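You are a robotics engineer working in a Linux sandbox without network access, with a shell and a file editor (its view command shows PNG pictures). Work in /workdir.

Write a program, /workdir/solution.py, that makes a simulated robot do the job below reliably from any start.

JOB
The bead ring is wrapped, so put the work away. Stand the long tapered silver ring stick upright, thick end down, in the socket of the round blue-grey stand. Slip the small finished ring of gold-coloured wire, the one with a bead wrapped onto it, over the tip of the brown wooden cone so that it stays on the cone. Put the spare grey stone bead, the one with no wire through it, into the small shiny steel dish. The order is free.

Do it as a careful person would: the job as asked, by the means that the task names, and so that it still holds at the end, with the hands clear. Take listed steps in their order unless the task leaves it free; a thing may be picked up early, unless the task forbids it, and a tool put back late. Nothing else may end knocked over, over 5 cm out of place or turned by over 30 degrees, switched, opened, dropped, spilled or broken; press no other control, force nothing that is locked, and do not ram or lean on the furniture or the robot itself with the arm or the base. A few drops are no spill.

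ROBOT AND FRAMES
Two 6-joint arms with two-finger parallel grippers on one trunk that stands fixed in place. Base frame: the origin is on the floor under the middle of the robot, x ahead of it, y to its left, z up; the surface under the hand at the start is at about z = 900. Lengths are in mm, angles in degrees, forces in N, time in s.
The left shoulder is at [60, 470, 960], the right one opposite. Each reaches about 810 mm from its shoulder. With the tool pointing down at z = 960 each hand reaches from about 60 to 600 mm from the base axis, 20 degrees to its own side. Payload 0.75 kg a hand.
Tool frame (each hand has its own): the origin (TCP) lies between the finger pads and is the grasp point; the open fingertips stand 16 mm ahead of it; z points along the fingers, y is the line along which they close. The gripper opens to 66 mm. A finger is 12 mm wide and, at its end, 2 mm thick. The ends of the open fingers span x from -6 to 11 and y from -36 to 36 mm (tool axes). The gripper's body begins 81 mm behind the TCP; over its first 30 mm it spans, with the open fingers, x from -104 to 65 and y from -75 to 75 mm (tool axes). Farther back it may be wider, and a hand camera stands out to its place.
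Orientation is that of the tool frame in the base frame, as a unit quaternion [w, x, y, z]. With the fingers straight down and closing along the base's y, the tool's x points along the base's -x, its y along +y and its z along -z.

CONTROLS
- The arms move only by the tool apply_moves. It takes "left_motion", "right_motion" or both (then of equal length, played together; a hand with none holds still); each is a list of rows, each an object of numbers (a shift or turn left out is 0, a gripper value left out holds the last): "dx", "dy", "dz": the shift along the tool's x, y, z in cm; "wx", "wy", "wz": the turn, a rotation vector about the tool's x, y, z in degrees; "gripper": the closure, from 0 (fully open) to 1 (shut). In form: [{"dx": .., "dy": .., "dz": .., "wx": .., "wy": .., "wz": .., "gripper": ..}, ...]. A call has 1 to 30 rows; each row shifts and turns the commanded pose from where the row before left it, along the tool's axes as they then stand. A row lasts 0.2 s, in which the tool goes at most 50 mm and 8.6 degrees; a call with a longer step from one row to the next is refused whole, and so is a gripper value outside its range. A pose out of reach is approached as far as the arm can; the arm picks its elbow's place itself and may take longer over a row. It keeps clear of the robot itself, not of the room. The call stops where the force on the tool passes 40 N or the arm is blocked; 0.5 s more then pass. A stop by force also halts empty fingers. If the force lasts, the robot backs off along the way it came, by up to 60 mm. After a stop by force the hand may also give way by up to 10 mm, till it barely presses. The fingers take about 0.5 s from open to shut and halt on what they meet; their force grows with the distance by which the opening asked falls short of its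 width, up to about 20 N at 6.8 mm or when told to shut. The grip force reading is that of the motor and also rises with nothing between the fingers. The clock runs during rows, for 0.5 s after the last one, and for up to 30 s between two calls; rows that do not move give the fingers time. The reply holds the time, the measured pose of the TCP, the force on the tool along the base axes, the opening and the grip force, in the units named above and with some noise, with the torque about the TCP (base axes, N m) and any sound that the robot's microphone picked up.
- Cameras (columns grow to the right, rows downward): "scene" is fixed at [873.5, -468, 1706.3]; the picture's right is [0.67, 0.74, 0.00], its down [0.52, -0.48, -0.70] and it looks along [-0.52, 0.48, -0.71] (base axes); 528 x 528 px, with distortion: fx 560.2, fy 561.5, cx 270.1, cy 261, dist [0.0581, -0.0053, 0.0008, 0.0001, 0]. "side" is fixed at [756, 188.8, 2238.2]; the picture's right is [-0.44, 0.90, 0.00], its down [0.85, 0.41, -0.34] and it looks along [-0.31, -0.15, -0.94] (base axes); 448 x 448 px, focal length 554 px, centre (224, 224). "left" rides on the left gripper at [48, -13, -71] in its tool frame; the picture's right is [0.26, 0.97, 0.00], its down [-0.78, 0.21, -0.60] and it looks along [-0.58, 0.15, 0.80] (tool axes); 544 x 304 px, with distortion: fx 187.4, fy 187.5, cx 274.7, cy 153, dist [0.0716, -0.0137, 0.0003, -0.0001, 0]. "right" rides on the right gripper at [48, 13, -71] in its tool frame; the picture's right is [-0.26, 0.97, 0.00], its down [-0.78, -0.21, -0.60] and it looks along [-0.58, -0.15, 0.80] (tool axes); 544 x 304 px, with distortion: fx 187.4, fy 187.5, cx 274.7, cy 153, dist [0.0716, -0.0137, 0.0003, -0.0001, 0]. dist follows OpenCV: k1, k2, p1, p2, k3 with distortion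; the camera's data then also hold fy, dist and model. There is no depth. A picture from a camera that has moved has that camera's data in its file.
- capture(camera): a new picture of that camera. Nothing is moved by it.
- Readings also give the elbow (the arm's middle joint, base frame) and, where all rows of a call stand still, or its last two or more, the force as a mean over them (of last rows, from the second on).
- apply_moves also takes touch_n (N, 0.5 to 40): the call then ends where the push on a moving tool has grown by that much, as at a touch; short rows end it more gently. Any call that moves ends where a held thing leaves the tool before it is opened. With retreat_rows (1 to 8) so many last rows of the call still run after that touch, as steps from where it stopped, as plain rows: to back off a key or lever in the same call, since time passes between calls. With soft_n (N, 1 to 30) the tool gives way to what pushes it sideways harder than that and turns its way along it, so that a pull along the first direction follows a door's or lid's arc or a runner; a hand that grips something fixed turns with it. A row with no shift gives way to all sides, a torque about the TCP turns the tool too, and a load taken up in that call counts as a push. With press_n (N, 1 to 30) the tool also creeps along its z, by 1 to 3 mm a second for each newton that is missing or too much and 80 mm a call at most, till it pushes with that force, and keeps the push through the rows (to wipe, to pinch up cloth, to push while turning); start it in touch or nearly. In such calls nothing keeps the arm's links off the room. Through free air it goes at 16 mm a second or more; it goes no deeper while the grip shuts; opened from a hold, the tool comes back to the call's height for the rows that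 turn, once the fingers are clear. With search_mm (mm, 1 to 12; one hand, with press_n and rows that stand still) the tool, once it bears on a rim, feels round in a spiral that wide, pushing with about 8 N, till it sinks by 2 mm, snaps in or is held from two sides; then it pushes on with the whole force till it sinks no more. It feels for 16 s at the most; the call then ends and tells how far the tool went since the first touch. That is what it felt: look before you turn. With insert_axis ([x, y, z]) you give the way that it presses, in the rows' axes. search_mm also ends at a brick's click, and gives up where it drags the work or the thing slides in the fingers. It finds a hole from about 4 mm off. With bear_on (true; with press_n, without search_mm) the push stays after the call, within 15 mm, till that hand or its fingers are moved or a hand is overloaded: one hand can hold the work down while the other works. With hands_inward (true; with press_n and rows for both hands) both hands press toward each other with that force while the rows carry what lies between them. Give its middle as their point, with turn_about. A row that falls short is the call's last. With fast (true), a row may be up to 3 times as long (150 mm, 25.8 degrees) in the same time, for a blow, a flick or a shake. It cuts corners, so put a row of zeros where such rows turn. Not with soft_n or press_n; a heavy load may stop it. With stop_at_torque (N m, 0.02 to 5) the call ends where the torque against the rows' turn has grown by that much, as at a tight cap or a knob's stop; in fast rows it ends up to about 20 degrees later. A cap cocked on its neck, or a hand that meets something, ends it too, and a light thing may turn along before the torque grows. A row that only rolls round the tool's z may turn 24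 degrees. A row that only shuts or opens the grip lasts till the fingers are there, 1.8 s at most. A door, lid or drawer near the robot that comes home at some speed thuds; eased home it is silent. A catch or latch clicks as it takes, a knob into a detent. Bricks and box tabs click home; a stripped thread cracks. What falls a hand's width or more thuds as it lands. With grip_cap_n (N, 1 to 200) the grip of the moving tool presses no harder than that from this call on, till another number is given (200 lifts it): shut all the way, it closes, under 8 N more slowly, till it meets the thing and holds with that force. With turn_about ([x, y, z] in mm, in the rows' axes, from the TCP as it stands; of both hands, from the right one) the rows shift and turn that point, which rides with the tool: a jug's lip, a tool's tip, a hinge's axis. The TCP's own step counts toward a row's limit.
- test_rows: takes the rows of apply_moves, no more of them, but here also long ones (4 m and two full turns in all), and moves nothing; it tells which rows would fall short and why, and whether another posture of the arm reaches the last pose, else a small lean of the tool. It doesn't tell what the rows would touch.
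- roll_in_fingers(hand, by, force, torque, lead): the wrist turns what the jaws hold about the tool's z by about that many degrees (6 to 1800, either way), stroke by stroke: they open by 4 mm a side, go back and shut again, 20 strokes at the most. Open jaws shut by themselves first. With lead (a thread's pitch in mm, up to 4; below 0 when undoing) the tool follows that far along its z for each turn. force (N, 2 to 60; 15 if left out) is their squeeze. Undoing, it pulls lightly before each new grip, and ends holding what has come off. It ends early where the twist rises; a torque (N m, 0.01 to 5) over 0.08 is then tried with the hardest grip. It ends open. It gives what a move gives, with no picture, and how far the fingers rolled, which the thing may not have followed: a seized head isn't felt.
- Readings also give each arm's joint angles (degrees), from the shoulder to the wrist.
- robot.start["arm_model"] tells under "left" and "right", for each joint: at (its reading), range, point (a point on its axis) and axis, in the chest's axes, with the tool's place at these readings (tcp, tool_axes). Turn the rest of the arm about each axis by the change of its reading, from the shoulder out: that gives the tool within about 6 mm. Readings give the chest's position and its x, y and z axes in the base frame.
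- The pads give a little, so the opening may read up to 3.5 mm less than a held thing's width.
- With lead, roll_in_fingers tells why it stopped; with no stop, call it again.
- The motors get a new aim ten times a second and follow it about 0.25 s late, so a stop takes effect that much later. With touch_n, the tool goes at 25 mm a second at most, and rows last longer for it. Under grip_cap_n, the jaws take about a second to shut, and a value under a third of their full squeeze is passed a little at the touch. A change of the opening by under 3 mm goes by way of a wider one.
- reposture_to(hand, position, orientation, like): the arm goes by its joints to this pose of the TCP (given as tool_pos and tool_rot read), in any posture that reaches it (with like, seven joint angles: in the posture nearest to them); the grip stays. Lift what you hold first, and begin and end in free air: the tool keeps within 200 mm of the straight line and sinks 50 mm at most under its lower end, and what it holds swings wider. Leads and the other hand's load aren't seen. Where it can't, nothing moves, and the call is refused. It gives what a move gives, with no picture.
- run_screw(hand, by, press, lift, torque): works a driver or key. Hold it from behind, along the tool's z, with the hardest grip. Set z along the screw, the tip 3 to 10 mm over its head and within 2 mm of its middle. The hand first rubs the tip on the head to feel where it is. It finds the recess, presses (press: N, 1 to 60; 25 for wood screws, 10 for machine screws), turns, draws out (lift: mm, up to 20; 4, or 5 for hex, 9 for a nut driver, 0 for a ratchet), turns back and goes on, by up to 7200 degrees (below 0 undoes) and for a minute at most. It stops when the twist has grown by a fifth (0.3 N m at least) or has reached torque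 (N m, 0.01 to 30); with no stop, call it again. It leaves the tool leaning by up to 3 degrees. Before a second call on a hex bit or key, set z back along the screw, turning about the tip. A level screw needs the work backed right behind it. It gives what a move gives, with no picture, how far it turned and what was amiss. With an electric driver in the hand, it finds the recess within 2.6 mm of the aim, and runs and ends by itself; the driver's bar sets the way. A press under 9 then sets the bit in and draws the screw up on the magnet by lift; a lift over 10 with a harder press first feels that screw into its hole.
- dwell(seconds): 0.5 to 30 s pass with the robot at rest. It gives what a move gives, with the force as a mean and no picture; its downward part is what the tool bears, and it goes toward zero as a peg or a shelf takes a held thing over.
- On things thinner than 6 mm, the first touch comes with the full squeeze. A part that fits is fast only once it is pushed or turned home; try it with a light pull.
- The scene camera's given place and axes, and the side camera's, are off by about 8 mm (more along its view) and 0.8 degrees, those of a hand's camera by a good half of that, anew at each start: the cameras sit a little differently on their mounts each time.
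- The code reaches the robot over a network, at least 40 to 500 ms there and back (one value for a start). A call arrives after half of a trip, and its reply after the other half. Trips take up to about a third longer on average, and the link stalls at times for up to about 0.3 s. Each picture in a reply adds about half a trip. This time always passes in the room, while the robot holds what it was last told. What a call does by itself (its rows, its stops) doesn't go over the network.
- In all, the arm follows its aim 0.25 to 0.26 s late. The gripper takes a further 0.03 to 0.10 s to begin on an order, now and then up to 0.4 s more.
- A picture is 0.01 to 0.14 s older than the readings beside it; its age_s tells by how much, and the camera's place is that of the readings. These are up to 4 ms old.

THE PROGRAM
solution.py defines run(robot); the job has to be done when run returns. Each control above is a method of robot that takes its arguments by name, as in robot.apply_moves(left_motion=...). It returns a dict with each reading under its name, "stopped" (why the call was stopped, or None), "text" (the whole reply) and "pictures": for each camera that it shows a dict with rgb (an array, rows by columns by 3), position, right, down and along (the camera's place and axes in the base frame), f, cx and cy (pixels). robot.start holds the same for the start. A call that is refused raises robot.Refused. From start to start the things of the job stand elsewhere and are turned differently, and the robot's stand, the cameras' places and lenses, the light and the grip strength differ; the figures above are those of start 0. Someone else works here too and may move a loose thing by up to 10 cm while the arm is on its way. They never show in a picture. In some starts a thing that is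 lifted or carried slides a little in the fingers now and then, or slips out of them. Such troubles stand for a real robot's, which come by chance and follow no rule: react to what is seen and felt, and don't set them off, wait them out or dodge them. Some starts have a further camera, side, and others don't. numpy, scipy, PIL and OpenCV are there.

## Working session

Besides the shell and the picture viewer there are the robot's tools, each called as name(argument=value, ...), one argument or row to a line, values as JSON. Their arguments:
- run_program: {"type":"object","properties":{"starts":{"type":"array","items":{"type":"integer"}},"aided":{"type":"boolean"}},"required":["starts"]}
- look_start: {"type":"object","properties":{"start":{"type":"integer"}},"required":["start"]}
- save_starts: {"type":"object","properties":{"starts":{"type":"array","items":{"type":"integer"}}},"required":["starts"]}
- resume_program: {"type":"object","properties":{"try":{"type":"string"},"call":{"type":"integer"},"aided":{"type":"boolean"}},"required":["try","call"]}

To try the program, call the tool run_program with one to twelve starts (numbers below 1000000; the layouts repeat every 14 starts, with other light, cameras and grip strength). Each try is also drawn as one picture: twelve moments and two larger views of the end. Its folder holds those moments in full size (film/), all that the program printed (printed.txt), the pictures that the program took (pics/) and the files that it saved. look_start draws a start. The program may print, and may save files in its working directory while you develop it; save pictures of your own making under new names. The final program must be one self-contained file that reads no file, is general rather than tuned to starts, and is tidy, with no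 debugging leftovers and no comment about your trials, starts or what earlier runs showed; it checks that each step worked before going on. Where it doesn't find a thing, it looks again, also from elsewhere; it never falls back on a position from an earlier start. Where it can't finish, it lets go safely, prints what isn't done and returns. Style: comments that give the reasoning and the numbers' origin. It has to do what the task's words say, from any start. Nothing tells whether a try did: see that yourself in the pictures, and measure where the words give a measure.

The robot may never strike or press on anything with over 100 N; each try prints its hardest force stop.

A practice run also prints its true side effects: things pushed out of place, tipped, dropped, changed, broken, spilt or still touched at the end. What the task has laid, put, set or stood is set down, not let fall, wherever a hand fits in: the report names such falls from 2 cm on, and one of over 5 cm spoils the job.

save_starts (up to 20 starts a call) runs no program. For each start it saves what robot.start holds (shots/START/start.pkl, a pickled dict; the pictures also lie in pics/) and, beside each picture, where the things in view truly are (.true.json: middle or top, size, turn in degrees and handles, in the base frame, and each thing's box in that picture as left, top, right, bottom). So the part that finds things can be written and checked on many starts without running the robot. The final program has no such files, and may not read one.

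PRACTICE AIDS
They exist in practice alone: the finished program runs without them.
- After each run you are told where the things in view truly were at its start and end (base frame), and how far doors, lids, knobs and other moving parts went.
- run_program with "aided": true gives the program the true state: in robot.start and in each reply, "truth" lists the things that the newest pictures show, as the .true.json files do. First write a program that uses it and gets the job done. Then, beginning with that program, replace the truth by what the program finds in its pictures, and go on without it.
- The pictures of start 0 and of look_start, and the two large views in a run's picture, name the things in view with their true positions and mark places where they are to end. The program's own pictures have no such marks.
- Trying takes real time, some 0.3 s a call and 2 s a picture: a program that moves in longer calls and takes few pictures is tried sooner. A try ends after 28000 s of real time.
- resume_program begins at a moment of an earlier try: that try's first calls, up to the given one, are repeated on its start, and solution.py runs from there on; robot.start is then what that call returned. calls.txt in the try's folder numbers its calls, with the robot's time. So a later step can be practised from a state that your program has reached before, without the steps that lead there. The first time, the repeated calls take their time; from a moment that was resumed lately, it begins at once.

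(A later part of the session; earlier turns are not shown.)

View /workdir/pics/hands.png

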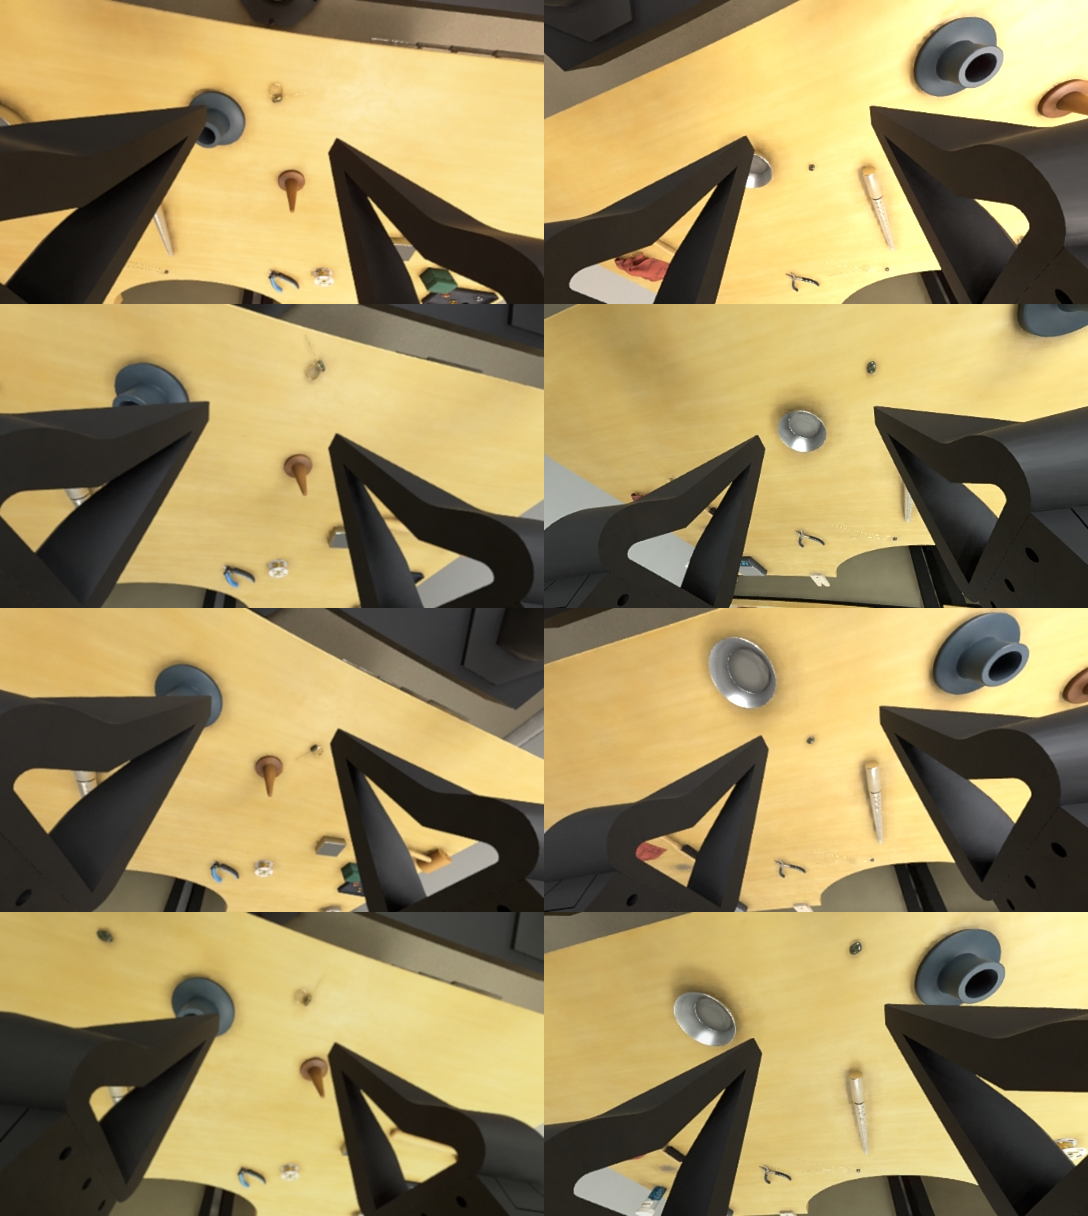

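View /workdir/pics/rings.png

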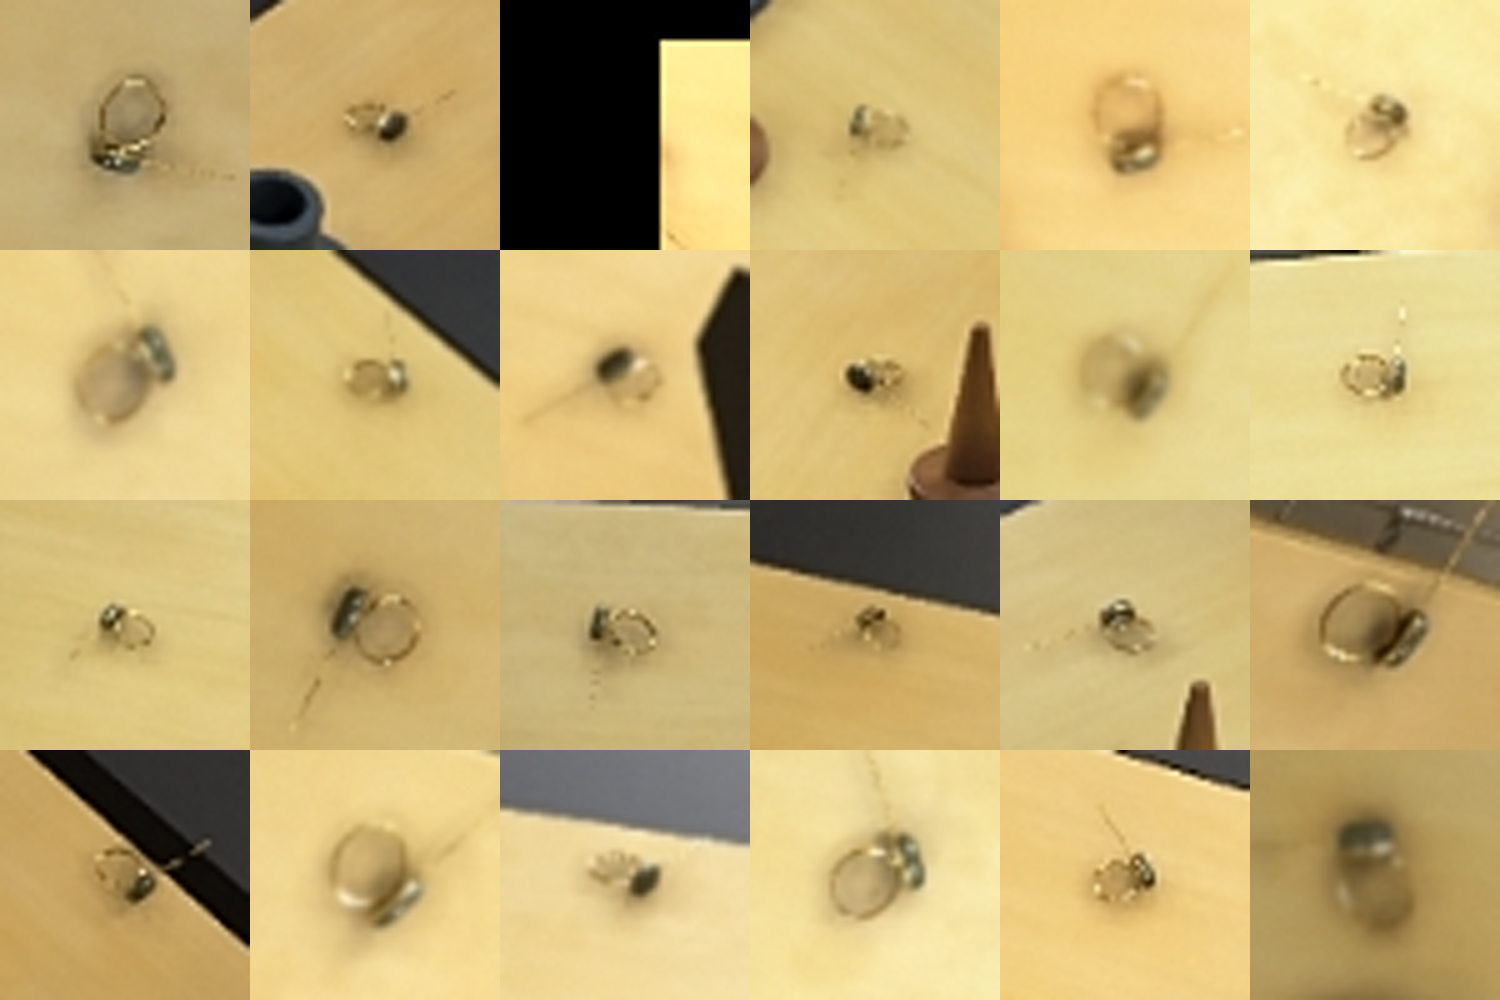

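View /workdir/pics/sides.png

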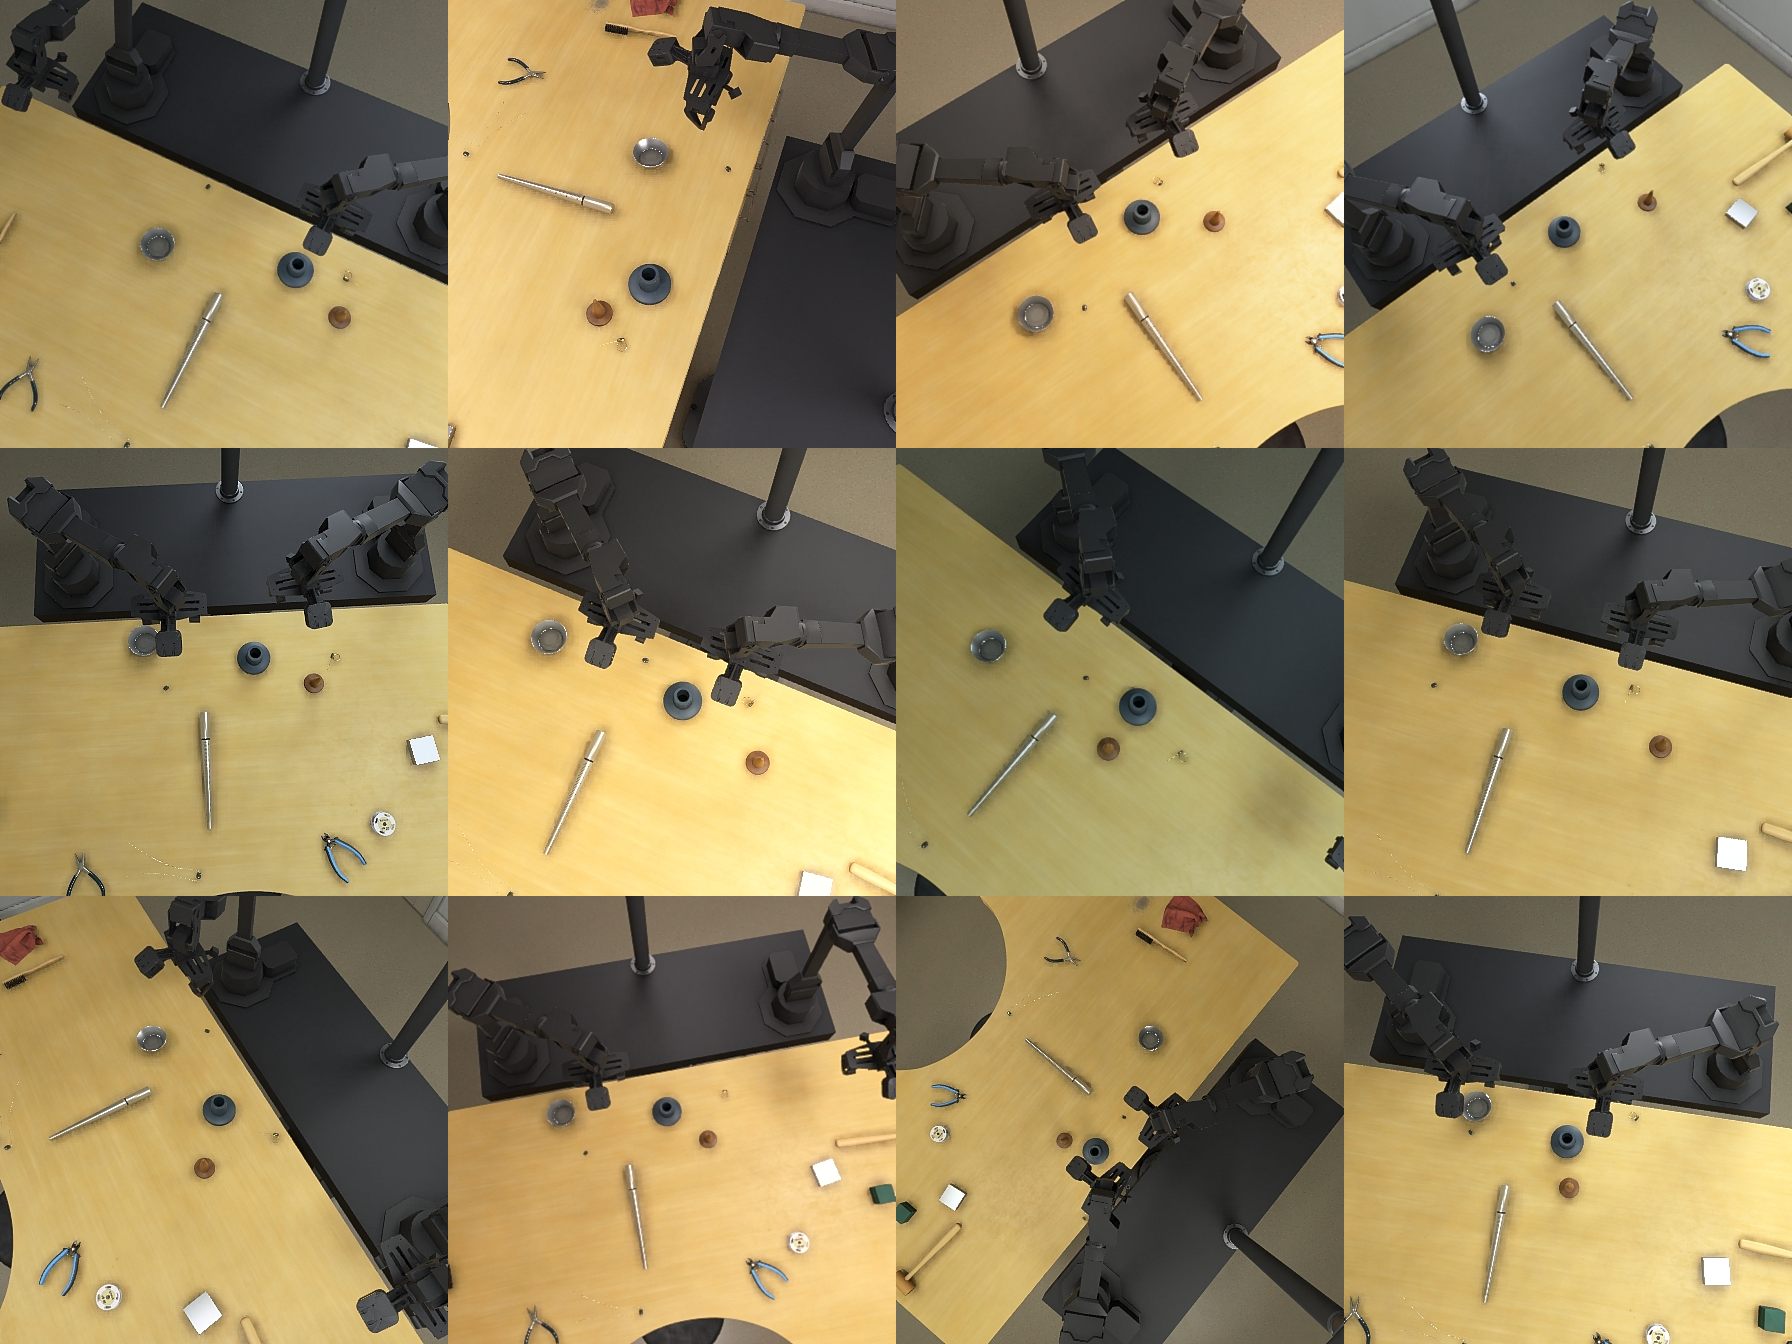

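```bash
cd /workdir; mkdir -p dev; cat > dev/base.py <<'E'
import numpy as np, pickle, time
from scipy.spatial.transform import Rotation as Rot
LOG=[]
def rot_of(q): return Rot.from_quat([q[1],q[2],q[3],q[0]]).as_matrix()
DOWN=np.diag([-1.,1,-1])
def Rz(a): return Rot.from_euler('z',a,degrees=True).as_matrix()
def Ry(a): return Rot.from_euler('y',a,degrees=True).as_matrix()
def Rx(a): return Rot.from_euler('x',a,degrees=True).as_matrix()
class Arm:
    def __init__(s,robot,side):
        s.robot=robot; s.side=side; s.take(robot.start,'start'); s.cp=s.p.copy(); s.cR=s.R.copy()
    def take(s,r,tag):
        s.r=r; s.p=np.array(r[s.side+'_tool_pos']); s.R=rot_of(r[s.side+'_tool_rot'])
        s.f=np.array(r[s.side+'_force']); s.gap=r[s.side+'_finger_gap']
    def log(s,tag,r):
        LOG.append(dict(tag=tag,side=s.side,cp=s.cp.copy(),cR=s.cR.copy(),r=r))
        e=Rot.from_matrix(s.R@s.cR.T).as_rotvec(degrees=True)
        print(f"{tag:14s} {s.side[0]} t={r['time']:.1f} cmd={s.cp.round(1)} p={s.p} err={(s.p-s.cp).round(1)} rerr={e.round(2)} f={s.f} gap={s.gap} gf={r[s.side+'_grip_force']} stop={r['stopped']} pics={list(r.get('pictures',{}))}")
    def rows(s,p,R,step=40,turn=7,grip=None,n=None):
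        d=p-s.cp; rv=Rot.from_matrix(s.cR.T@R).as_rotvec(degrees=True)
        n=n or max(1,int(np.ceil(max(np.linalg.norm(d)/step,np.linalg.norm(rv)/turn))))
        out=[]
        for i in range(n):
            l=s.cR.T@d/n/10
            row=dict(dx=l[0],dy=l[1],dz=l[2],wx=rv[0]/n,wy=rv[1]/n,wz=rv[2]/n)
            if grip is not None: row['gripper']=grip
            out.append({k:float(v) for k,v in row.items()})
            s.cR=s.cR@Rot.from_rotvec(rv/n,degrees=True).as_matrix()
        s.cp=np.array(p,float)
        return out
    def send(s,rows,tag='',**kw):
        for i in range(0,len(rows),30):
            r=s.robot.apply_moves(**{s.side+'_motion':rows[i:i+30]},**kw)
            s.take(r,tag); s.log(tag,r)
            if r['stopped']: print(r['text']); break
        return r
    def go(s,p,R=None,tag='go',step=40,grip=None,still=0,n=None,**kw):
        R=s.cR if R is None else R
        return s.send(s.rows(np.array(p,float),R,step,grip=grip,n=n)+[{'dx':0.}]*still,tag,**kw)
    def snap(s,cam=None,tag='snap'):
        r=s.robot.capture(camera=cam or s.side); s.take(r,tag); s.log(tag,r); return r
def save(): pickle.dump(LOG,open('log.pkl','wb'))
def things(r): return {t['name']:t for t in (r['truth']['things'] if isinstance(r['truth'],dict) else r['truth'])}
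E
cat > dev/e1.py <<'E'
def run(robot):
    try: go(robot)
    finally: save()
def go(robot):
    print(robot.start['truth'])
    T=things(robot.start)
    L=Arm(robot,'left')
    r=L.go(L.cp,tag='zero',still=2); print(r['text']); print(r.keys())
    L.go(L.cp,tag='zero',still=2)
    L.go(L.cp,tag='zero',still=2)
    ring=np.array(T['wrapped bead ring']['centre'])
    L.go(ring+[0,0,120],DOWN)
    r=L.snap(); print(r['text'])
    L.go(L.cp,tag='zero',still=2)
    L.go(ring+[0,0,70]); L.snap()
    L.go(ring+[0,0,45]); L.snap()
    for g in (0.3,0.5,0.7,1.0):
        L.go(L.cp,grip=g,still=3); L.snap()
    for i in range(6): L.go(L.cp+[1,0,0],tag='x+1')
    for i in range(8): L.go(L.cp+[-1,0,0],tag='x-1')
    for i in range(6): L.go(L.cp+[0,1,0],tag='y+1')
    for i in range(6): L.go(L.cp+[0,0,1],tag='z+1')
    L.go(ring+[-40,0,45])
    for i in range(14): L.go(L.cp+[0,0,-3],tag='z-3',still=2)
    L.snap()
    L.go(ring+[0,0,120],grip=0)
E
cat dev/base.py dev/e1.py > solution.py
```

```text
(no output)
```

run_program(
  starts=[0],
  aided=true,
)

```text
start 0: the program crashed; ended at 7 s after 5 calls; force stops 0; side effects: none; picture: runs/002_start0/film.png
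truly, at the start (base frame, mm): stone bead middle [255.0, -116.0, 903.0], turned -6.0 degrees; weighing dish middle [457.0, -153.0, 915.0], turned 130.0 degrees; wrapped bead ring middle [317.0, 301.0, 904.0], turned 0.0 degrees; ring cone middle [420.0, 323.0, 939.0], turned -112.0 degrees; ring stick middle [645.0, 39.0, 910.0], turned -90.0 degrees; ring stick stand socket top [360.0, 180.0, 912.0], turned -90.0 degrees; ring stick stand middle [360.0, 180.0, 930.0], turned -90.0 degrees
truly, at the end (base frame, mm): stone bead middle [255.0, -116.0, 903.0], turned -6.0 degrees; weighing dish middle [457.0, -153.0, 915.0], turned 130.0 degrees; wrapped bead ring middle [317.0, 301.0, 904.0], turned 0.0 degrees; ring cone middle [420.0, 323.0, 939.0], turned -112.0 degrees; ring stick middle [645.0, 39.0, 910.0], turned -90.0 degrees; ring stick stand socket top [360.0, 180.0, 912.0], turned -90.0 degrees; wire tail middle [326.0, 326.0, 903.0], turned 1.0 degrees; ring stick stand middle [360.0, 180.0, 930.0], turned -90.0 degrees; steel bench block middle [630.0, 600.0, 909.0], turned -82.0 degrees
.0, 0.004]
left_force: [0.3, 1.2, -0.3]
left_mean force: [0.09, 0.77, -0.72]
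left_wrist_torque: [-0.11, 0.07, -0.01]
left_finger_gap: 66.0
left_grip_force: 0.0
left_joint angles: [49.3, 1.4, 0.0, 77.6, 0.1, 101.7, 49.2]
left_elbow: [104.7, 420.2, 1256.2]
right_tool_pos: [300.3, -469.8, 1158.2]
right_tool_rot: [-0.003, 0.002, 1.0, 0.001]
right_force: [-1.5, -0.4, -1.0]
right_mean force: [-1.4, 0.34, -1.22]
right_wrist_torque: [-0.04, 0.09, 0.0]
right_finger_gap: 66.0
right_grip_force: 0.0
right_joint angles: [0.0, -19.3, 0.0, 90.8, 0.1, 108.9, 0.2]
right_elbow: [16.4, -467.6, 1260.9]
left joints allow a turn about the tool's z of: [220.0, -120.0]
chest position: [-0.1, -0.0, 960.0]
chest axes: [[1.0, 0.0, 0.0], [0.0, 1.0, 0.0], [0.0, 0.0, 1.0]]
dict_keys(['stopped', 'text', 'time', 'left_tool_pos', 'left_tool_rot', 'left_force', 'left_mean force', 'left_wrist_torque', 'left_finger_gap', 'left_grip_force', 'left_joint angles', 'left_elbow', 'right_tool_pos', 'right_tool_rot', 'right_force', 'right_mean force', 'right_wrist_torque', 'right_finger_gap', 'right_grip_force', 'right_joint angles', 'right_elbow', "left joints allow a turn about the tool's z of", 'chest position', 'chest axes', 'truth', 'pictures'])
zero           l t=2.8 cmd=[ 294.1  197.5 1115.9] p=[ 294.1  197.5 1115.9] err=[0. 0. 0.] rerr=[0. 0. 0.] f=[ 0.4  0.3 -0.8] gap=66.0 gf=0.1 stop=None pics=[]
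zero           l t=4.2 cmd=[ 294.1  197.5 1115.9] p=[ 294.   197.5 1115.9] err=[-0.1  0.   0. ] rerr=[-0.   -0.11 -0.  ] f=[ 0.7  0.7 -0.4] gap=66.0 gf=0.1 stop=None pics=[]
go             l t=5.9 cmd=[ 317.  301. 1024.] p=[ 319.3  301.2 1020.3] err=[ 2.3  0.2 -3.7] rerr=[0.46 0.69 0.  ] f=[12.4 -7.9  4.7] gap=66.0 gf=0.1 stop=None pics=[]
Traceback (most recent call last):
  File "solution.py", line 45, in run
    try: go(robot)
         ~~^^^^^^^
  File "solution.py", line 56, in go
    r=L.snap(); print(r['text'])
  File "solution.py", line 41, in snap
    r=s.robot.capture(camera=cam or s.side); s.take(r,tag); s.log(tag,r); return r
                                             ~~~~~~^^^^^^^
  File "solution.py", line 13, in take
    s.r=r; s.p=np.array(r[s.side+'_tool_pos']); s.R=rot_of(r[s.side+'_tool_rot'])
                        ~^^^^^^^^^^^^^^^^^^^^
KeyError: 'left_tool_pos'
```

```bash
cd /workdir; python3 - <<'E'
s=open('dev/base.py').read()
s=s.replace("s.take(r,tag); s.log(tag,r); return r\ndef save","LOG.append(dict(tag=tag,side=s.side,cp=s.cp.copy(),cR=s.cR.copy(),r=r,last=s.r)); return r\ndef save")
open('dev/base.py','w').write(s)
s=open('dev/e1.py').read()
s=s.replace("r=L.snap(); print(r['text'])","r=L.snap(); print(r['text'],r.keys())").replace("    print(robot.start['truth'])\n","")
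open('dev/e1.py','w').write(s)
E
cat dev/base.py dev/e1.py > solution.py; ls -R runs | head -40
```

```text
runs:
002_start0

runs/002_start0:
calls.txt
film
film.png
log.pkl
pics
printed.txt
solution.py

runs/002_start0/film:
00_0s.png
01_0s.png
02_0s.png
03_6s.png
04_6s.png
05_6s.png
06_6s.png
07_6s.png
08_6s.png
09_7s.png
10_7s.png
11_7s.png

runs/002_start0/pics:
000_left.json
000_left.png
000_right.json
000_right.png
000_scene.json
000_scene.png
000_side.json
000_side.png
006_left.json
006_left.png
```

run_program(
  starts=[0],
  aided=true,
)

```text
start 0: the program ran to its end; ended at 70 s after 61 calls; force stops 0; side effects: none; picture: runs/003_start0/film.png
truly, at the start (base frame, mm): stone bead middle [255.0, -116.0, 903.0], turned -6.0 degrees; weighing dish middle [457.0, -153.0, 915.0], turned 130.0 degrees; wrapped bead ring middle [317.0, 301.0, 904.0], turned 0.0 degrees; ring cone middle [420.0, 323.0, 939.0], turned -112.0 degrees; ring stick middle [645.0, 39.0, 910.0], turned -90.0 degrees; ring stick stand socket top [360.0, 180.0, 912.0], turned -90.0 degrees; ring stick stand middle [360.0, 180.0, 930.0], turned -90.0 degrees
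truly, at the end (base frame, mm): stone bead middle [255.0, -116.0, 903.0], turned -6.0 degrees; weighing dish middle [457.0, -153.0, 915.0], turned 130.0 degrees; wrapped bead ring middle [317.0, 301.0, 904.0], turned 0.0 degrees; ring cone middle [420.0, 323.0, 939.0], turned -112.0 degrees; ring stick middle [645.0, 39.0, 910.0], turned -90.0 degrees; ring stick stand socket top [360.0, 180.0, 912.0], turned -90.0 degrees; ring stick stand middle [360.0, 180.0, 930.0], turned -90.0 degrees; steel bench block middle [630.0, 600.0, 909.0], turned -82.0 degrees
=[]
z-3            l t=49.6 cmd=[277. 301. 946.] p=[277.8 299.4 944.1] err=[ 0.8 -1.6 -1.9] rerr=[ 0.23  0.46 -0.11] f=[11.  -8.1  2.1] gap=0.0 gf=15.6 stop=None pics=[]
z-3            l t=51.0 cmd=[277. 301. 943.] p=[277.6 299.7 942.1] err=[ 0.6 -1.3 -0.9] rerr=[ 0.11  0.34 -0.11] f=[ 9.4 -8.   3.3] gap=0.0 gf=15.6 stop=None pics=[]
z-3            l t=52.5 cmd=[277. 301. 940.] p=[277.8 299.4 941.1] err=[ 0.8 -1.6  1.1] rerr=[-0.11  0.11 -0.11] f=[ 6.7 -5.   3.1] gap=0.0 gf=16.2 stop=None pics=[]
z-3            l t=53.9 cmd=[277. 301. 937.] p=[277.8 299.2 939.1] err=[ 0.8 -1.8  2.1] rerr=[-0.34 -0.11 -0.11] f=[ 6.  -4.1  4.8] gap=0.0 gf=16.1 stop=None pics=[]
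z-3            l t=55.3 cmd=[277. 301. 934.] p=[277.7 299.6 937.6] err=[ 0.7 -1.4  3.6] rerr=[-0.46 -0.23 -0.11] f=[ 5.2 -3.7  5.6] gap=0.0 gf=15.4 stop=None pics=[]
z-3            l t=56.7 cmd=[277. 301. 931.] p=[278.4 299.1 935.8] err=[ 1.4 -1.9  4.8] rerr=[-0.57 -0.57 -0.11] f=[ 1.5 -0.4  5.9] gap=0.0 gf=15.7 stop=None pics=[]
z-3            l t=58.1 cmd=[277. 301. 928.] p=[278.6 299.  933.4] err=[ 1.6 -2.   5.4] rerr=[-0.69 -0.69 -0.11] f=[ 0.7 -0.5  7.7] gap=0.0 gf=15.8 stop=None pics=[]
z-3            l t=59.6 cmd=[277. 301. 925.] p=[277.7 299.6 930.5] err=[ 0.7 -1.4  5.5] rerr=[-0.69 -0.69 -0.11] f=[ 1.3 -1.1  7.6] gap=0.0 gf=15.6 stop=None pics=[]
z-3            l t=61.0 cmd=[277. 301. 922.] p=[277.6 299.6 927. ] err=[ 0.6 -1.4  5. ] rerr=[-0.69 -0.69 -0.11] f=[ 0.9 -1.   8.3] gap=0.0 gf=15.6 stop=None pics=[]
z-3            l t=62.4 cmd=[277. 301. 919.] p=[278.4 298.9 924.5] err=[ 1.4 -2.1  5.5] rerr=[-0.69 -0.69 -0.11] f=[ 2.1 -1.1  7.8] gap=0.0 gf=15.5 stop=None pics=[]
z-3            l t=63.8 cmd=[277. 301. 916.] p=[277.7 299.4 921.4] err=[ 0.7 -1.6  5.4] rerr=[-0.69 -0.69 -0.11] f=[ 2.  -0.2  7.4] gap=0.0 gf=15.6 stop=None pics=[]
z-3            l t=65.2 cmd=[277. 301. 913.] p=[278.4 298.9 918.6] err=[ 1.4 -2.1  5.6] rerr=[-0.69 -0.69 -0.11] f=[ 1.7 -0.6  8.6] gap=0.0 gf=15.6 stop=None pics=[]
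z-3            l t=66.7 cmd=[277. 301. 910.] p=[278.6 299.  915.6] err=[ 1.6 -2.   5.6] rerr=[-0.69 -0.69 -0.11] f=[ 3.  -2.1 13.3] gap=0.0 gf=16.6 stop=None pics=[]
z-3            l t=68.1 cmd=[277. 301. 907.] p=[278.7 299.  915.5] err=[ 1.7 -2.   8.5] rerr=[-0.69 -0.8  -0.11] f=[-0.3  0.1 21.2] gap=0.0 gf=16.0 stop=None pics=[]
go             l t=70.3 cmd=[ 317.  301. 1024.] p=[ 315.7  302.1 1017.9] err=[-1.3  1.1 -6.1] rerr=[ 0.23  0.92 -0.11] f=[-4.3  1.7 -7.9] gap=66.0 gf=0.1 stop=None pics=[]
```

```bash
cd /workdir; cat runs/003_start0/printed.txt | cut -c1-200 | sed -n '26,95p'; ls runs/003_start0/pics; cat > mont.py <<'E'
import sys,cv2,numpy as np,glob
def mont(files,out,cols=3,scale=1,label=True):
    ims=[]
    for f in files:
        im=cv2.imread(f) if isinstance(f,str) else f
        if scale!=1: im=cv2.resize(im,None,fx=scale,fy=scale,interpolation=cv2.INTER_CUBIC if scale>1 else cv2.INTER_AREA)
        if label and isinstance(f,str): cv2.putText(im,f.split('/')[-1][:-4],(3,14),0,0.5,(0,0,255),1)
        ims.append(im)
    h=max(i.shape[0] for i in ims); w=max(i.shape[1] for i in ims)
    ims=[cv2.copyMakeBorder(i,0,h-i.shape[0],0,w-i.shape[1],0) for i in ims]
    while len(ims)%cols: ims.append(np.zeros_like(ims[0]))
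    cv2.imwrite(out,np.vstack([np.hstack(ims[k:k+cols]) for k in range(0,len(ims),cols)]))
if __name__=='__main__':
    mont(sys.argv[3:],'pics/m.png',int(sys.argv[1]),float(sys.argv[2]))
E
python3 mont.py 3 1 runs/003_start0/pics/*left.png
```

```text
zero           l t=4.2 cmd=[ 294.1  197.5 1115.9] p=[ 294.   197.5 1115.9] err=[-0.1  0.   0. ] rerr=[-0.   -0.11 -0.  ] f=[ 0.7  0.7 -0.4] gap=66.0 gf=0.1 stop=None pics=[]
go             l t=5.9 cmd=[ 317.  301. 1024.] p=[ 319.3  301.2 1020.3] err=[ 2.3  0.2 -3.7] rerr=[0.46 0.69 0.  ] f=[12.4 -7.9  4.7] gap=66.0 gf=0.1 stop=None pics=[]
taken dict_keys(['stopped', 'text', 'taken', 'truth', 'pictures'])
zero           l t=7.8 cmd=[ 317.  301. 1024.] p=[ 318.9  301.8 1019.7] err=[ 1.9  0.8 -4.3] rerr=[ 0.34  0.57 -0.11] f=[10.4 -9.2  2.6] gap=66.0 gf=0.0 stop=None pics=[]
go             l t=9.1 cmd=[317. 301. 974.] p=[318.6 302.2 980.1] err=[1.6 1.2 6.1] rerr=[-0.57 -0.8  -0.11] f=[ 1.6 -1.3  6.9] gap=66.0 gf=0.0 stop=None pics=[]
go             l t=10.6 cmd=[317. 301. 949.] p=[319.3 301.6 955. ] err=[2.3 0.6 6. ] rerr=[-0.57 -0.8  -0.11] f=[ 2.1 -1.4  7.2] gap=66.0 gf=0.1 stop=None pics=[]
go             l t=12.9 cmd=[317. 301. 949.] p=[318.4 301.8 953.7] err=[1.4 0.8 4.7] rerr=[-0.57 -0.69 -0.11] f=[ 2.  -0.5  6.1] gap=45.8 gf=0.0 stop=None pics=[]
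go             l t=15.2 cmd=[317. 301. 949.] p=[317.8 302.1 952.6] err=[0.8 1.1 3.6] rerr=[-0.46 -0.46  0.  ] f=[-2.   2.1  2.4] gap=33.1 gf=0.1 stop=None pics=[]
go             l t=17.6 cmd=[317. 301. 949.] p=[317.7 302.  952.1] err=[0.7 1.  3.1] rerr=[-0.46 -0.46 -0.11] f=[ 3.7 -0.9  5.1] gap=20.1 gf=0.1 stop=None pics=[]
go             l t=19.9 cmd=[317. 301. 949.] p=[317.6 301.9 951.6] err=[0.6 0.9 2.6] rerr=[-0.46 -0.46 -0.11] f=[ 2.9 -0.1  5.3] gap=0.0 gf=16.0 stop=None pics=[]
x+1            l t=21.4 cmd=[318. 301. 949.] p=[317.4 301.9 951.3] err=[-0.6  0.9  2.3] rerr=[-0.34 -0.46 -0.11] f=[-2.9  2.4  1.9] gap=0.0 gf=15.9 stop=None pics=[]
x+1            l t=22.4 cmd=[319. 301. 949.] p=[317.4 301.9 951.3] err=[-1.6  0.9  2.3] rerr=[-0.34 -0.46 -0.11] f=[-5.3  3.2  0.7] gap=0.0 gf=16.1 stop=None pics=[]
x+1            l t=23.4 cmd=[320. 301. 949.] p=[317.6 302.  950.2] err=[-2.4  1.   1.2] rerr=[-0.34 -0.34 -0.11] f=[-9.5  4.9 -1.5] gap=0.0 gf=15.4 stop=None pics=[]
x+1            l t=24.5 cmd=[321. 301. 949.] p=[317.8 301.7 949.3] err=[-3.2  0.7  0.3] rerr=[-0.34 -0.23 -0.11] f=[-11.3   5.9  -4. ] gap=0.0 gf=15.6 stop=None pics=[]
x+1            l t=25.5 cmd=[322. 301. 949.] p=[318.5 302.3 949.3] err=[-3.5  1.3  0.3] rerr=[-0.23 -0.23 -0.11] f=[-12.1   7.1  -3.7] gap=0.0 gf=16.1 stop=None pics=[]
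x+1            l t=26.6 cmd=[323. 301. 949.] p=[319.6 301.6 949. ] err=[-3.4  0.6  0. ] rerr=[-0.23 -0.11 -0.11] f=[-12.1   6.3  -4.4] gap=0.0 gf=15.3 stop=None pics=[]
x-1            l t=27.6 cmd=[322. 301. 949.] p=[319.6 301.6 949.3] err=[-2.4  0.6  0.3] rerr=[-0.23 -0.11 -0.11] f=[-7.5  4.9 -3.1] gap=0.0 gf=15.7 stop=None pics=[]
x-1            l t=28.6 cmd=[321. 301. 949.] p=[319.7 301.5 949.5] err=[-1.3  0.5  0.5] rerr=[-0.23 -0.11 -0.11] f=[-6.   4.3 -3.7] gap=0.0 gf=15.6 stop=None pics=[]
x-1            l t=29.6 cmd=[320. 301. 949.] p=[320.  301.5 949.7] err=[0.  0.5 0.7] rerr=[-0.23 -0.11 -0.11] f=[-5.4  3.4 -2.7] gap=0.0 gf=16.0 stop=None pics=[]
x-1            l t=30.6 cmd=[319. 301. 949.] p=[320.  301.4 949.8] err=[1.  0.4 0.8] rerr=[-0.23 -0.11 -0.11] f=[-0.4  1.2  0.9] gap=0.0 gf=15.8 stop=None pics=[]
x-1            l t=31.7 cmd=[318. 301. 949.] p=[319.5 300.4 949.7] err=[ 1.5 -0.6  0.7] rerr=[-0.23 -0.11 -0.11] f=[ 4.5 -1.2  1.7] gap=0.0 gf=15.9 stop=None pics=[]
x-1            l t=32.7 cmd=[317. 301. 949.] p=[319.2 300.4 949.6] err=[ 2.2 -0.6  0.6] rerr=[-0.23 -0.11 -0.11] f=[ 5.7 -3.1  0.1] gap=0.0 gf=16.3 stop=None pics=[]
x-1            l t=33.7 cmd=[316. 301. 949.] p=[318.6 300.8 949.2] err=[ 2.6 -0.2  0.2] rerr=[-0.11  0.   -0.11] f=[ 9.5 -6.1  1.4] gap=0.0 gf=15.3 stop=None pics=[]
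x-1            l t=34.7 cmd=[315. 301. 949.] p=[317.3 300.6 948.4] err=[ 2.3 -0.4 -0.6] rerr=[-0.11  0.11 -0.11] f=[10.3 -5.9  1.9] gap=0.0 gf=15.6 stop=None pics=[]
y+1            l t=35.8 cmd=[315. 302. 949.] p=[316.5 301.  947.8] err=[ 1.5 -1.  -1.2] rerr=[ 0.    0.23 -0.11] f=[11.2 -5.7  1.7] gap=0.0 gf=15.6 stop=None pics=[]
y+1            l t=36.8 cmd=[315. 303. 949.] p=[316.2 301.1 947.6] err=[ 1.2 -1.9 -1.4] rerr=[ 0.11  0.23 -0.11] f=[ 9.7 -7.2  2.7] gap=0.0 gf=16.0 stop=None pics=[]
y+1            l t=37.8 cmd=[315. 304. 949.] p=[316.1 302.2 947. ] err=[ 1.1 -1.8 -2. ] rerr=[ 0.11  0.34 -0.11] f=[10.7 -7.8  1.2] gap=0.0 gf=15.4 stop=None pics=[]
y+1            l t=38.8 cmd=[315. 305. 949.] p=[315.2 303.2 946.2] err=[ 0.2 -1.8 -2.8] rerr=[ 0.23  0.57 -0.11] f=[11.9 -8.7  1.3] gap=0.0 gf=15.7 stop=None pics=[]
y+1            l t=39.9 cmd=[315. 306. 949.] p=[315.7 304.2 946. ] err=[ 0.7 -1.8 -3. ] rerr=[ 0.23  0.57 -0.11] f=[12.2 -7.9  1.4] gap=0.0 gf=16.2 stop=None pics=[]
y+1            l t=40.9 cmd=[315. 307. 949.] p=[316.1 305.1 945.9] err=[ 1.1 -1.9 -3.1] rerr=[ 0.23  0.57 -0.11] f=[11.9 -9.4  1.4] gap=0.0 gf=15.8 stop=None pics=[]
z+1            l t=41.9 cmd=[315. 307. 950.] p=[316.  305.8 946. ] err=[ 1.  -1.2 -4. ] rerr=[ 0.23  0.57 -0.11] f=[10.7 -7.9 -1. ] gap=0.0 gf=16.0 stop=None pics=[]
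z+1            l t=42.9 cmd=[315. 307. 951.] p=[315.5 306.1 946.8] err=[ 0.5 -0.9 -4.2] rerr=[ 0.23  0.57 -0.11] f=[ 8.8 -6.5 -2.6] gap=0.0 gf=15.9 stop=None pics=[]
z+1            l t=44.0 cmd=[315. 307. 952.] p=[315.1 306.4 946.9] err=[ 0.1 -0.6 -5.1] rerr=[ 0.34  0.69 -0.11] f=[ 7.8 -4.7 -3.5] gap=0.0 gf=15.6 stop=None pics=[]
z+1            l t=45.1 cmd=[315. 307. 953.] p=[314.5 306.6 947.5] err=[-0.5 -0.4 -5.5] rerr=[ 0.34  0.8  -0.11] f=[ 6.3 -3.8 -5.1] gap=0.0 gf=15.5 stop=None pics=[]
z+1            l t=46.1 cmd=[315. 307. 954.] p=[314.3 306.7 947.7] err=[-0.7 -0.3 -6.3] rerr=[ 0.34  0.8  -0.11] f=[ 4.8 -2.3 -5.7] gap=0.0 gf=16.0 stop=None pics=[]
z+1            l t=47.1 cmd=[315. 307. 955.] p=[313.7 307.6 948. ] err=[-1.3  0.6 -7. ] rerr=[ 0.46  1.03 -0.11] f=[ 1.3 -0.2 -8.7] gap=0.0 gf=15.2 stop=None pics=[]
go             l t=48.2 cmd=[277. 301. 949.] p=[280.  299.6 947. ] err=[ 3.  -1.4 -2. ] rerr=[0.34 0.57 0.  ] f=[11.6 -7.8  2.3] gap=0.0 gf=16.0 stop=None pics=[]
z-3            l t=49.6 cmd=[277. 301. 946.] p=[277.8 299.4 944.1] err=[ 0.8 -1.6 -1.9] rerr=[ 0.23  0.46 -0.11] f=[11.  -8.1  2.1] gap=0.0 gf=15.6 stop=None pics=[]
z-3            l t=51.0 cmd=[277. 301. 943.] p=[277.6 299.7 942.1] err=[ 0.6 -1.3 -0.9] rerr=[ 0.11  0.34 -0.11] f=[ 9.4 -8.   3.3] gap=0.0 gf=15.6 stop=None pics=[]
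z-3            l t=52.5 cmd=[277. 301. 940.] p=[277.8 299.4 941.1] err=[ 0.8 -1.6  1.1] rerr=[-0.11  0.11 -0.11] f=[ 6.7 -5.   3.1] gap=0.0 gf=16.2 stop=None pics=[]
z-3            l t=53.9 cmd=[277. 301. 937.] p=[277.8 299.2 939.1] err=[ 0.8 -1.8  2.1] rerr=[-0.34 -0.11 -0.11] f=[ 6.  -4.1  4.8] gap=0.0 gf=16.1 stop=None pics=[]
z-3            l t=55.3 cmd=[277. 301. 934.] p=[277.7 299.6 937.6] err=[ 0.7 -1.4  3.6] rerr=[-0.46 -0.23 -0.11] f=[ 5.2 -3.7  5.6] gap=0.0 gf=15.4 stop=None pics=[]
z-3            l t=56.7 cmd=[277. 301. 931.] p=[278.4 299.1 935.8] err=[ 1.4 -1.9  4.8] rerr=[-0.57 -0.57 -0.11] f=[ 1.5 -0.4  5.9] gap=0.0 gf=15.7 stop=None pics=[]
z-3            l t=58.1 cmd=[277. 301. 928.] p=[278.6 299.  933.4] err=[ 1.6 -2.   5.4] rerr=[-0.69 -0.69 -0.11] f=[ 0.7 -0.5  7.7] gap=0.0 gf=15.8 stop=None pics=[]
z-3            l t=59.6 cmd=[277. 301. 925.] p=[277.7 299.6 930.5] err=[ 0.7 -1.4  5.5] rerr=[-0.69 -0.69 -0.11] f=[ 1.3 -1.1  7.6] gap=0.0 gf=15.6 stop=None pics=[]
z-3            l t=61.0 cmd=[277. 301. 922.] p=[277.6 299.6 927. ] err=[ 0.6 -1.4  5. ] rerr=[-0.69 -0.69 -0.11] f=[ 0.9 -1.   8.3] gap=0.0 gf=15.6 stop=None pics=[]
z-3            l t=62.4 cmd=[277. 301. 919.] p=[278.4 298.9 924.5] err=[ 1.4 -2.1  5.5] rerr=[-0.69 -0.69 -0.11] f=[ 2.1 -1.1  7.8] gap=0.0 gf=15.5 stop=None pics=[]
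z-3            l t=63.8 cmd=[277. 301. 916.] p=[277.7 299.4 921.4] err=[ 0.7 -1.6  5.4] rerr=[-0.69 -0.69 -0.11] f=[ 2.  -0.2  7.4] gap=0.0 gf=15.6 stop=None pics=[]
z-3            l t=65.2 cmd=[277. 301. 913.] p=[278.4 298.9 918.6] err=[ 1.4 -2.1  5.6] rerr=[-0.69 -0.69 -0.11] f=[ 1.7 -0.6  8.6] gap=0.0 gf=15.6 stop=None pics=[]
z-3            l t=66.7 cmd=[277. 301. 910.] p=[278.6 299.  915.6] err=[ 1.6 -2.   5.6] rerr=[-0.69 -0.69 -0.11] f=[ 3.  -2.1 13.3] gap=0.0 gf=16.6 stop=None pics=[]
z-3            l t=68.1 cmd=[277. 301. 907.] p=[278.7 299.  915.5] err=[ 1.7 -2.   8.5] rerr=[-0.69 -0.8  -0.11] f=[-0.3  0.1 21.2] gap=0.0 gf=16.0 stop=None pics=[]
go             l t=70.3 cmd=[ 317.  301. 1024.] p=[ 315.7  302.1 1017.9] err=[-1.3  1.1 -6.1] rerr=[ 0.23  0.92 -0.11] f=[-4.3  1.7 -7.9] gap=66.0 gf=0.1 stop=None pics=[]
000_left.json
000_left.png
000_right.json
000_right.png
000_scene.json
000_scene.png
000_side.json
000_side.png
006_left.json
006_left.png
009_left.json
009_left.png
011_left.json
011_left.png
014_left.json
014_left.png
016_left.json
016_left.png
018_left.json
018_left.png
021_left.json
021_left.png
071_left.json
071_left.png
```

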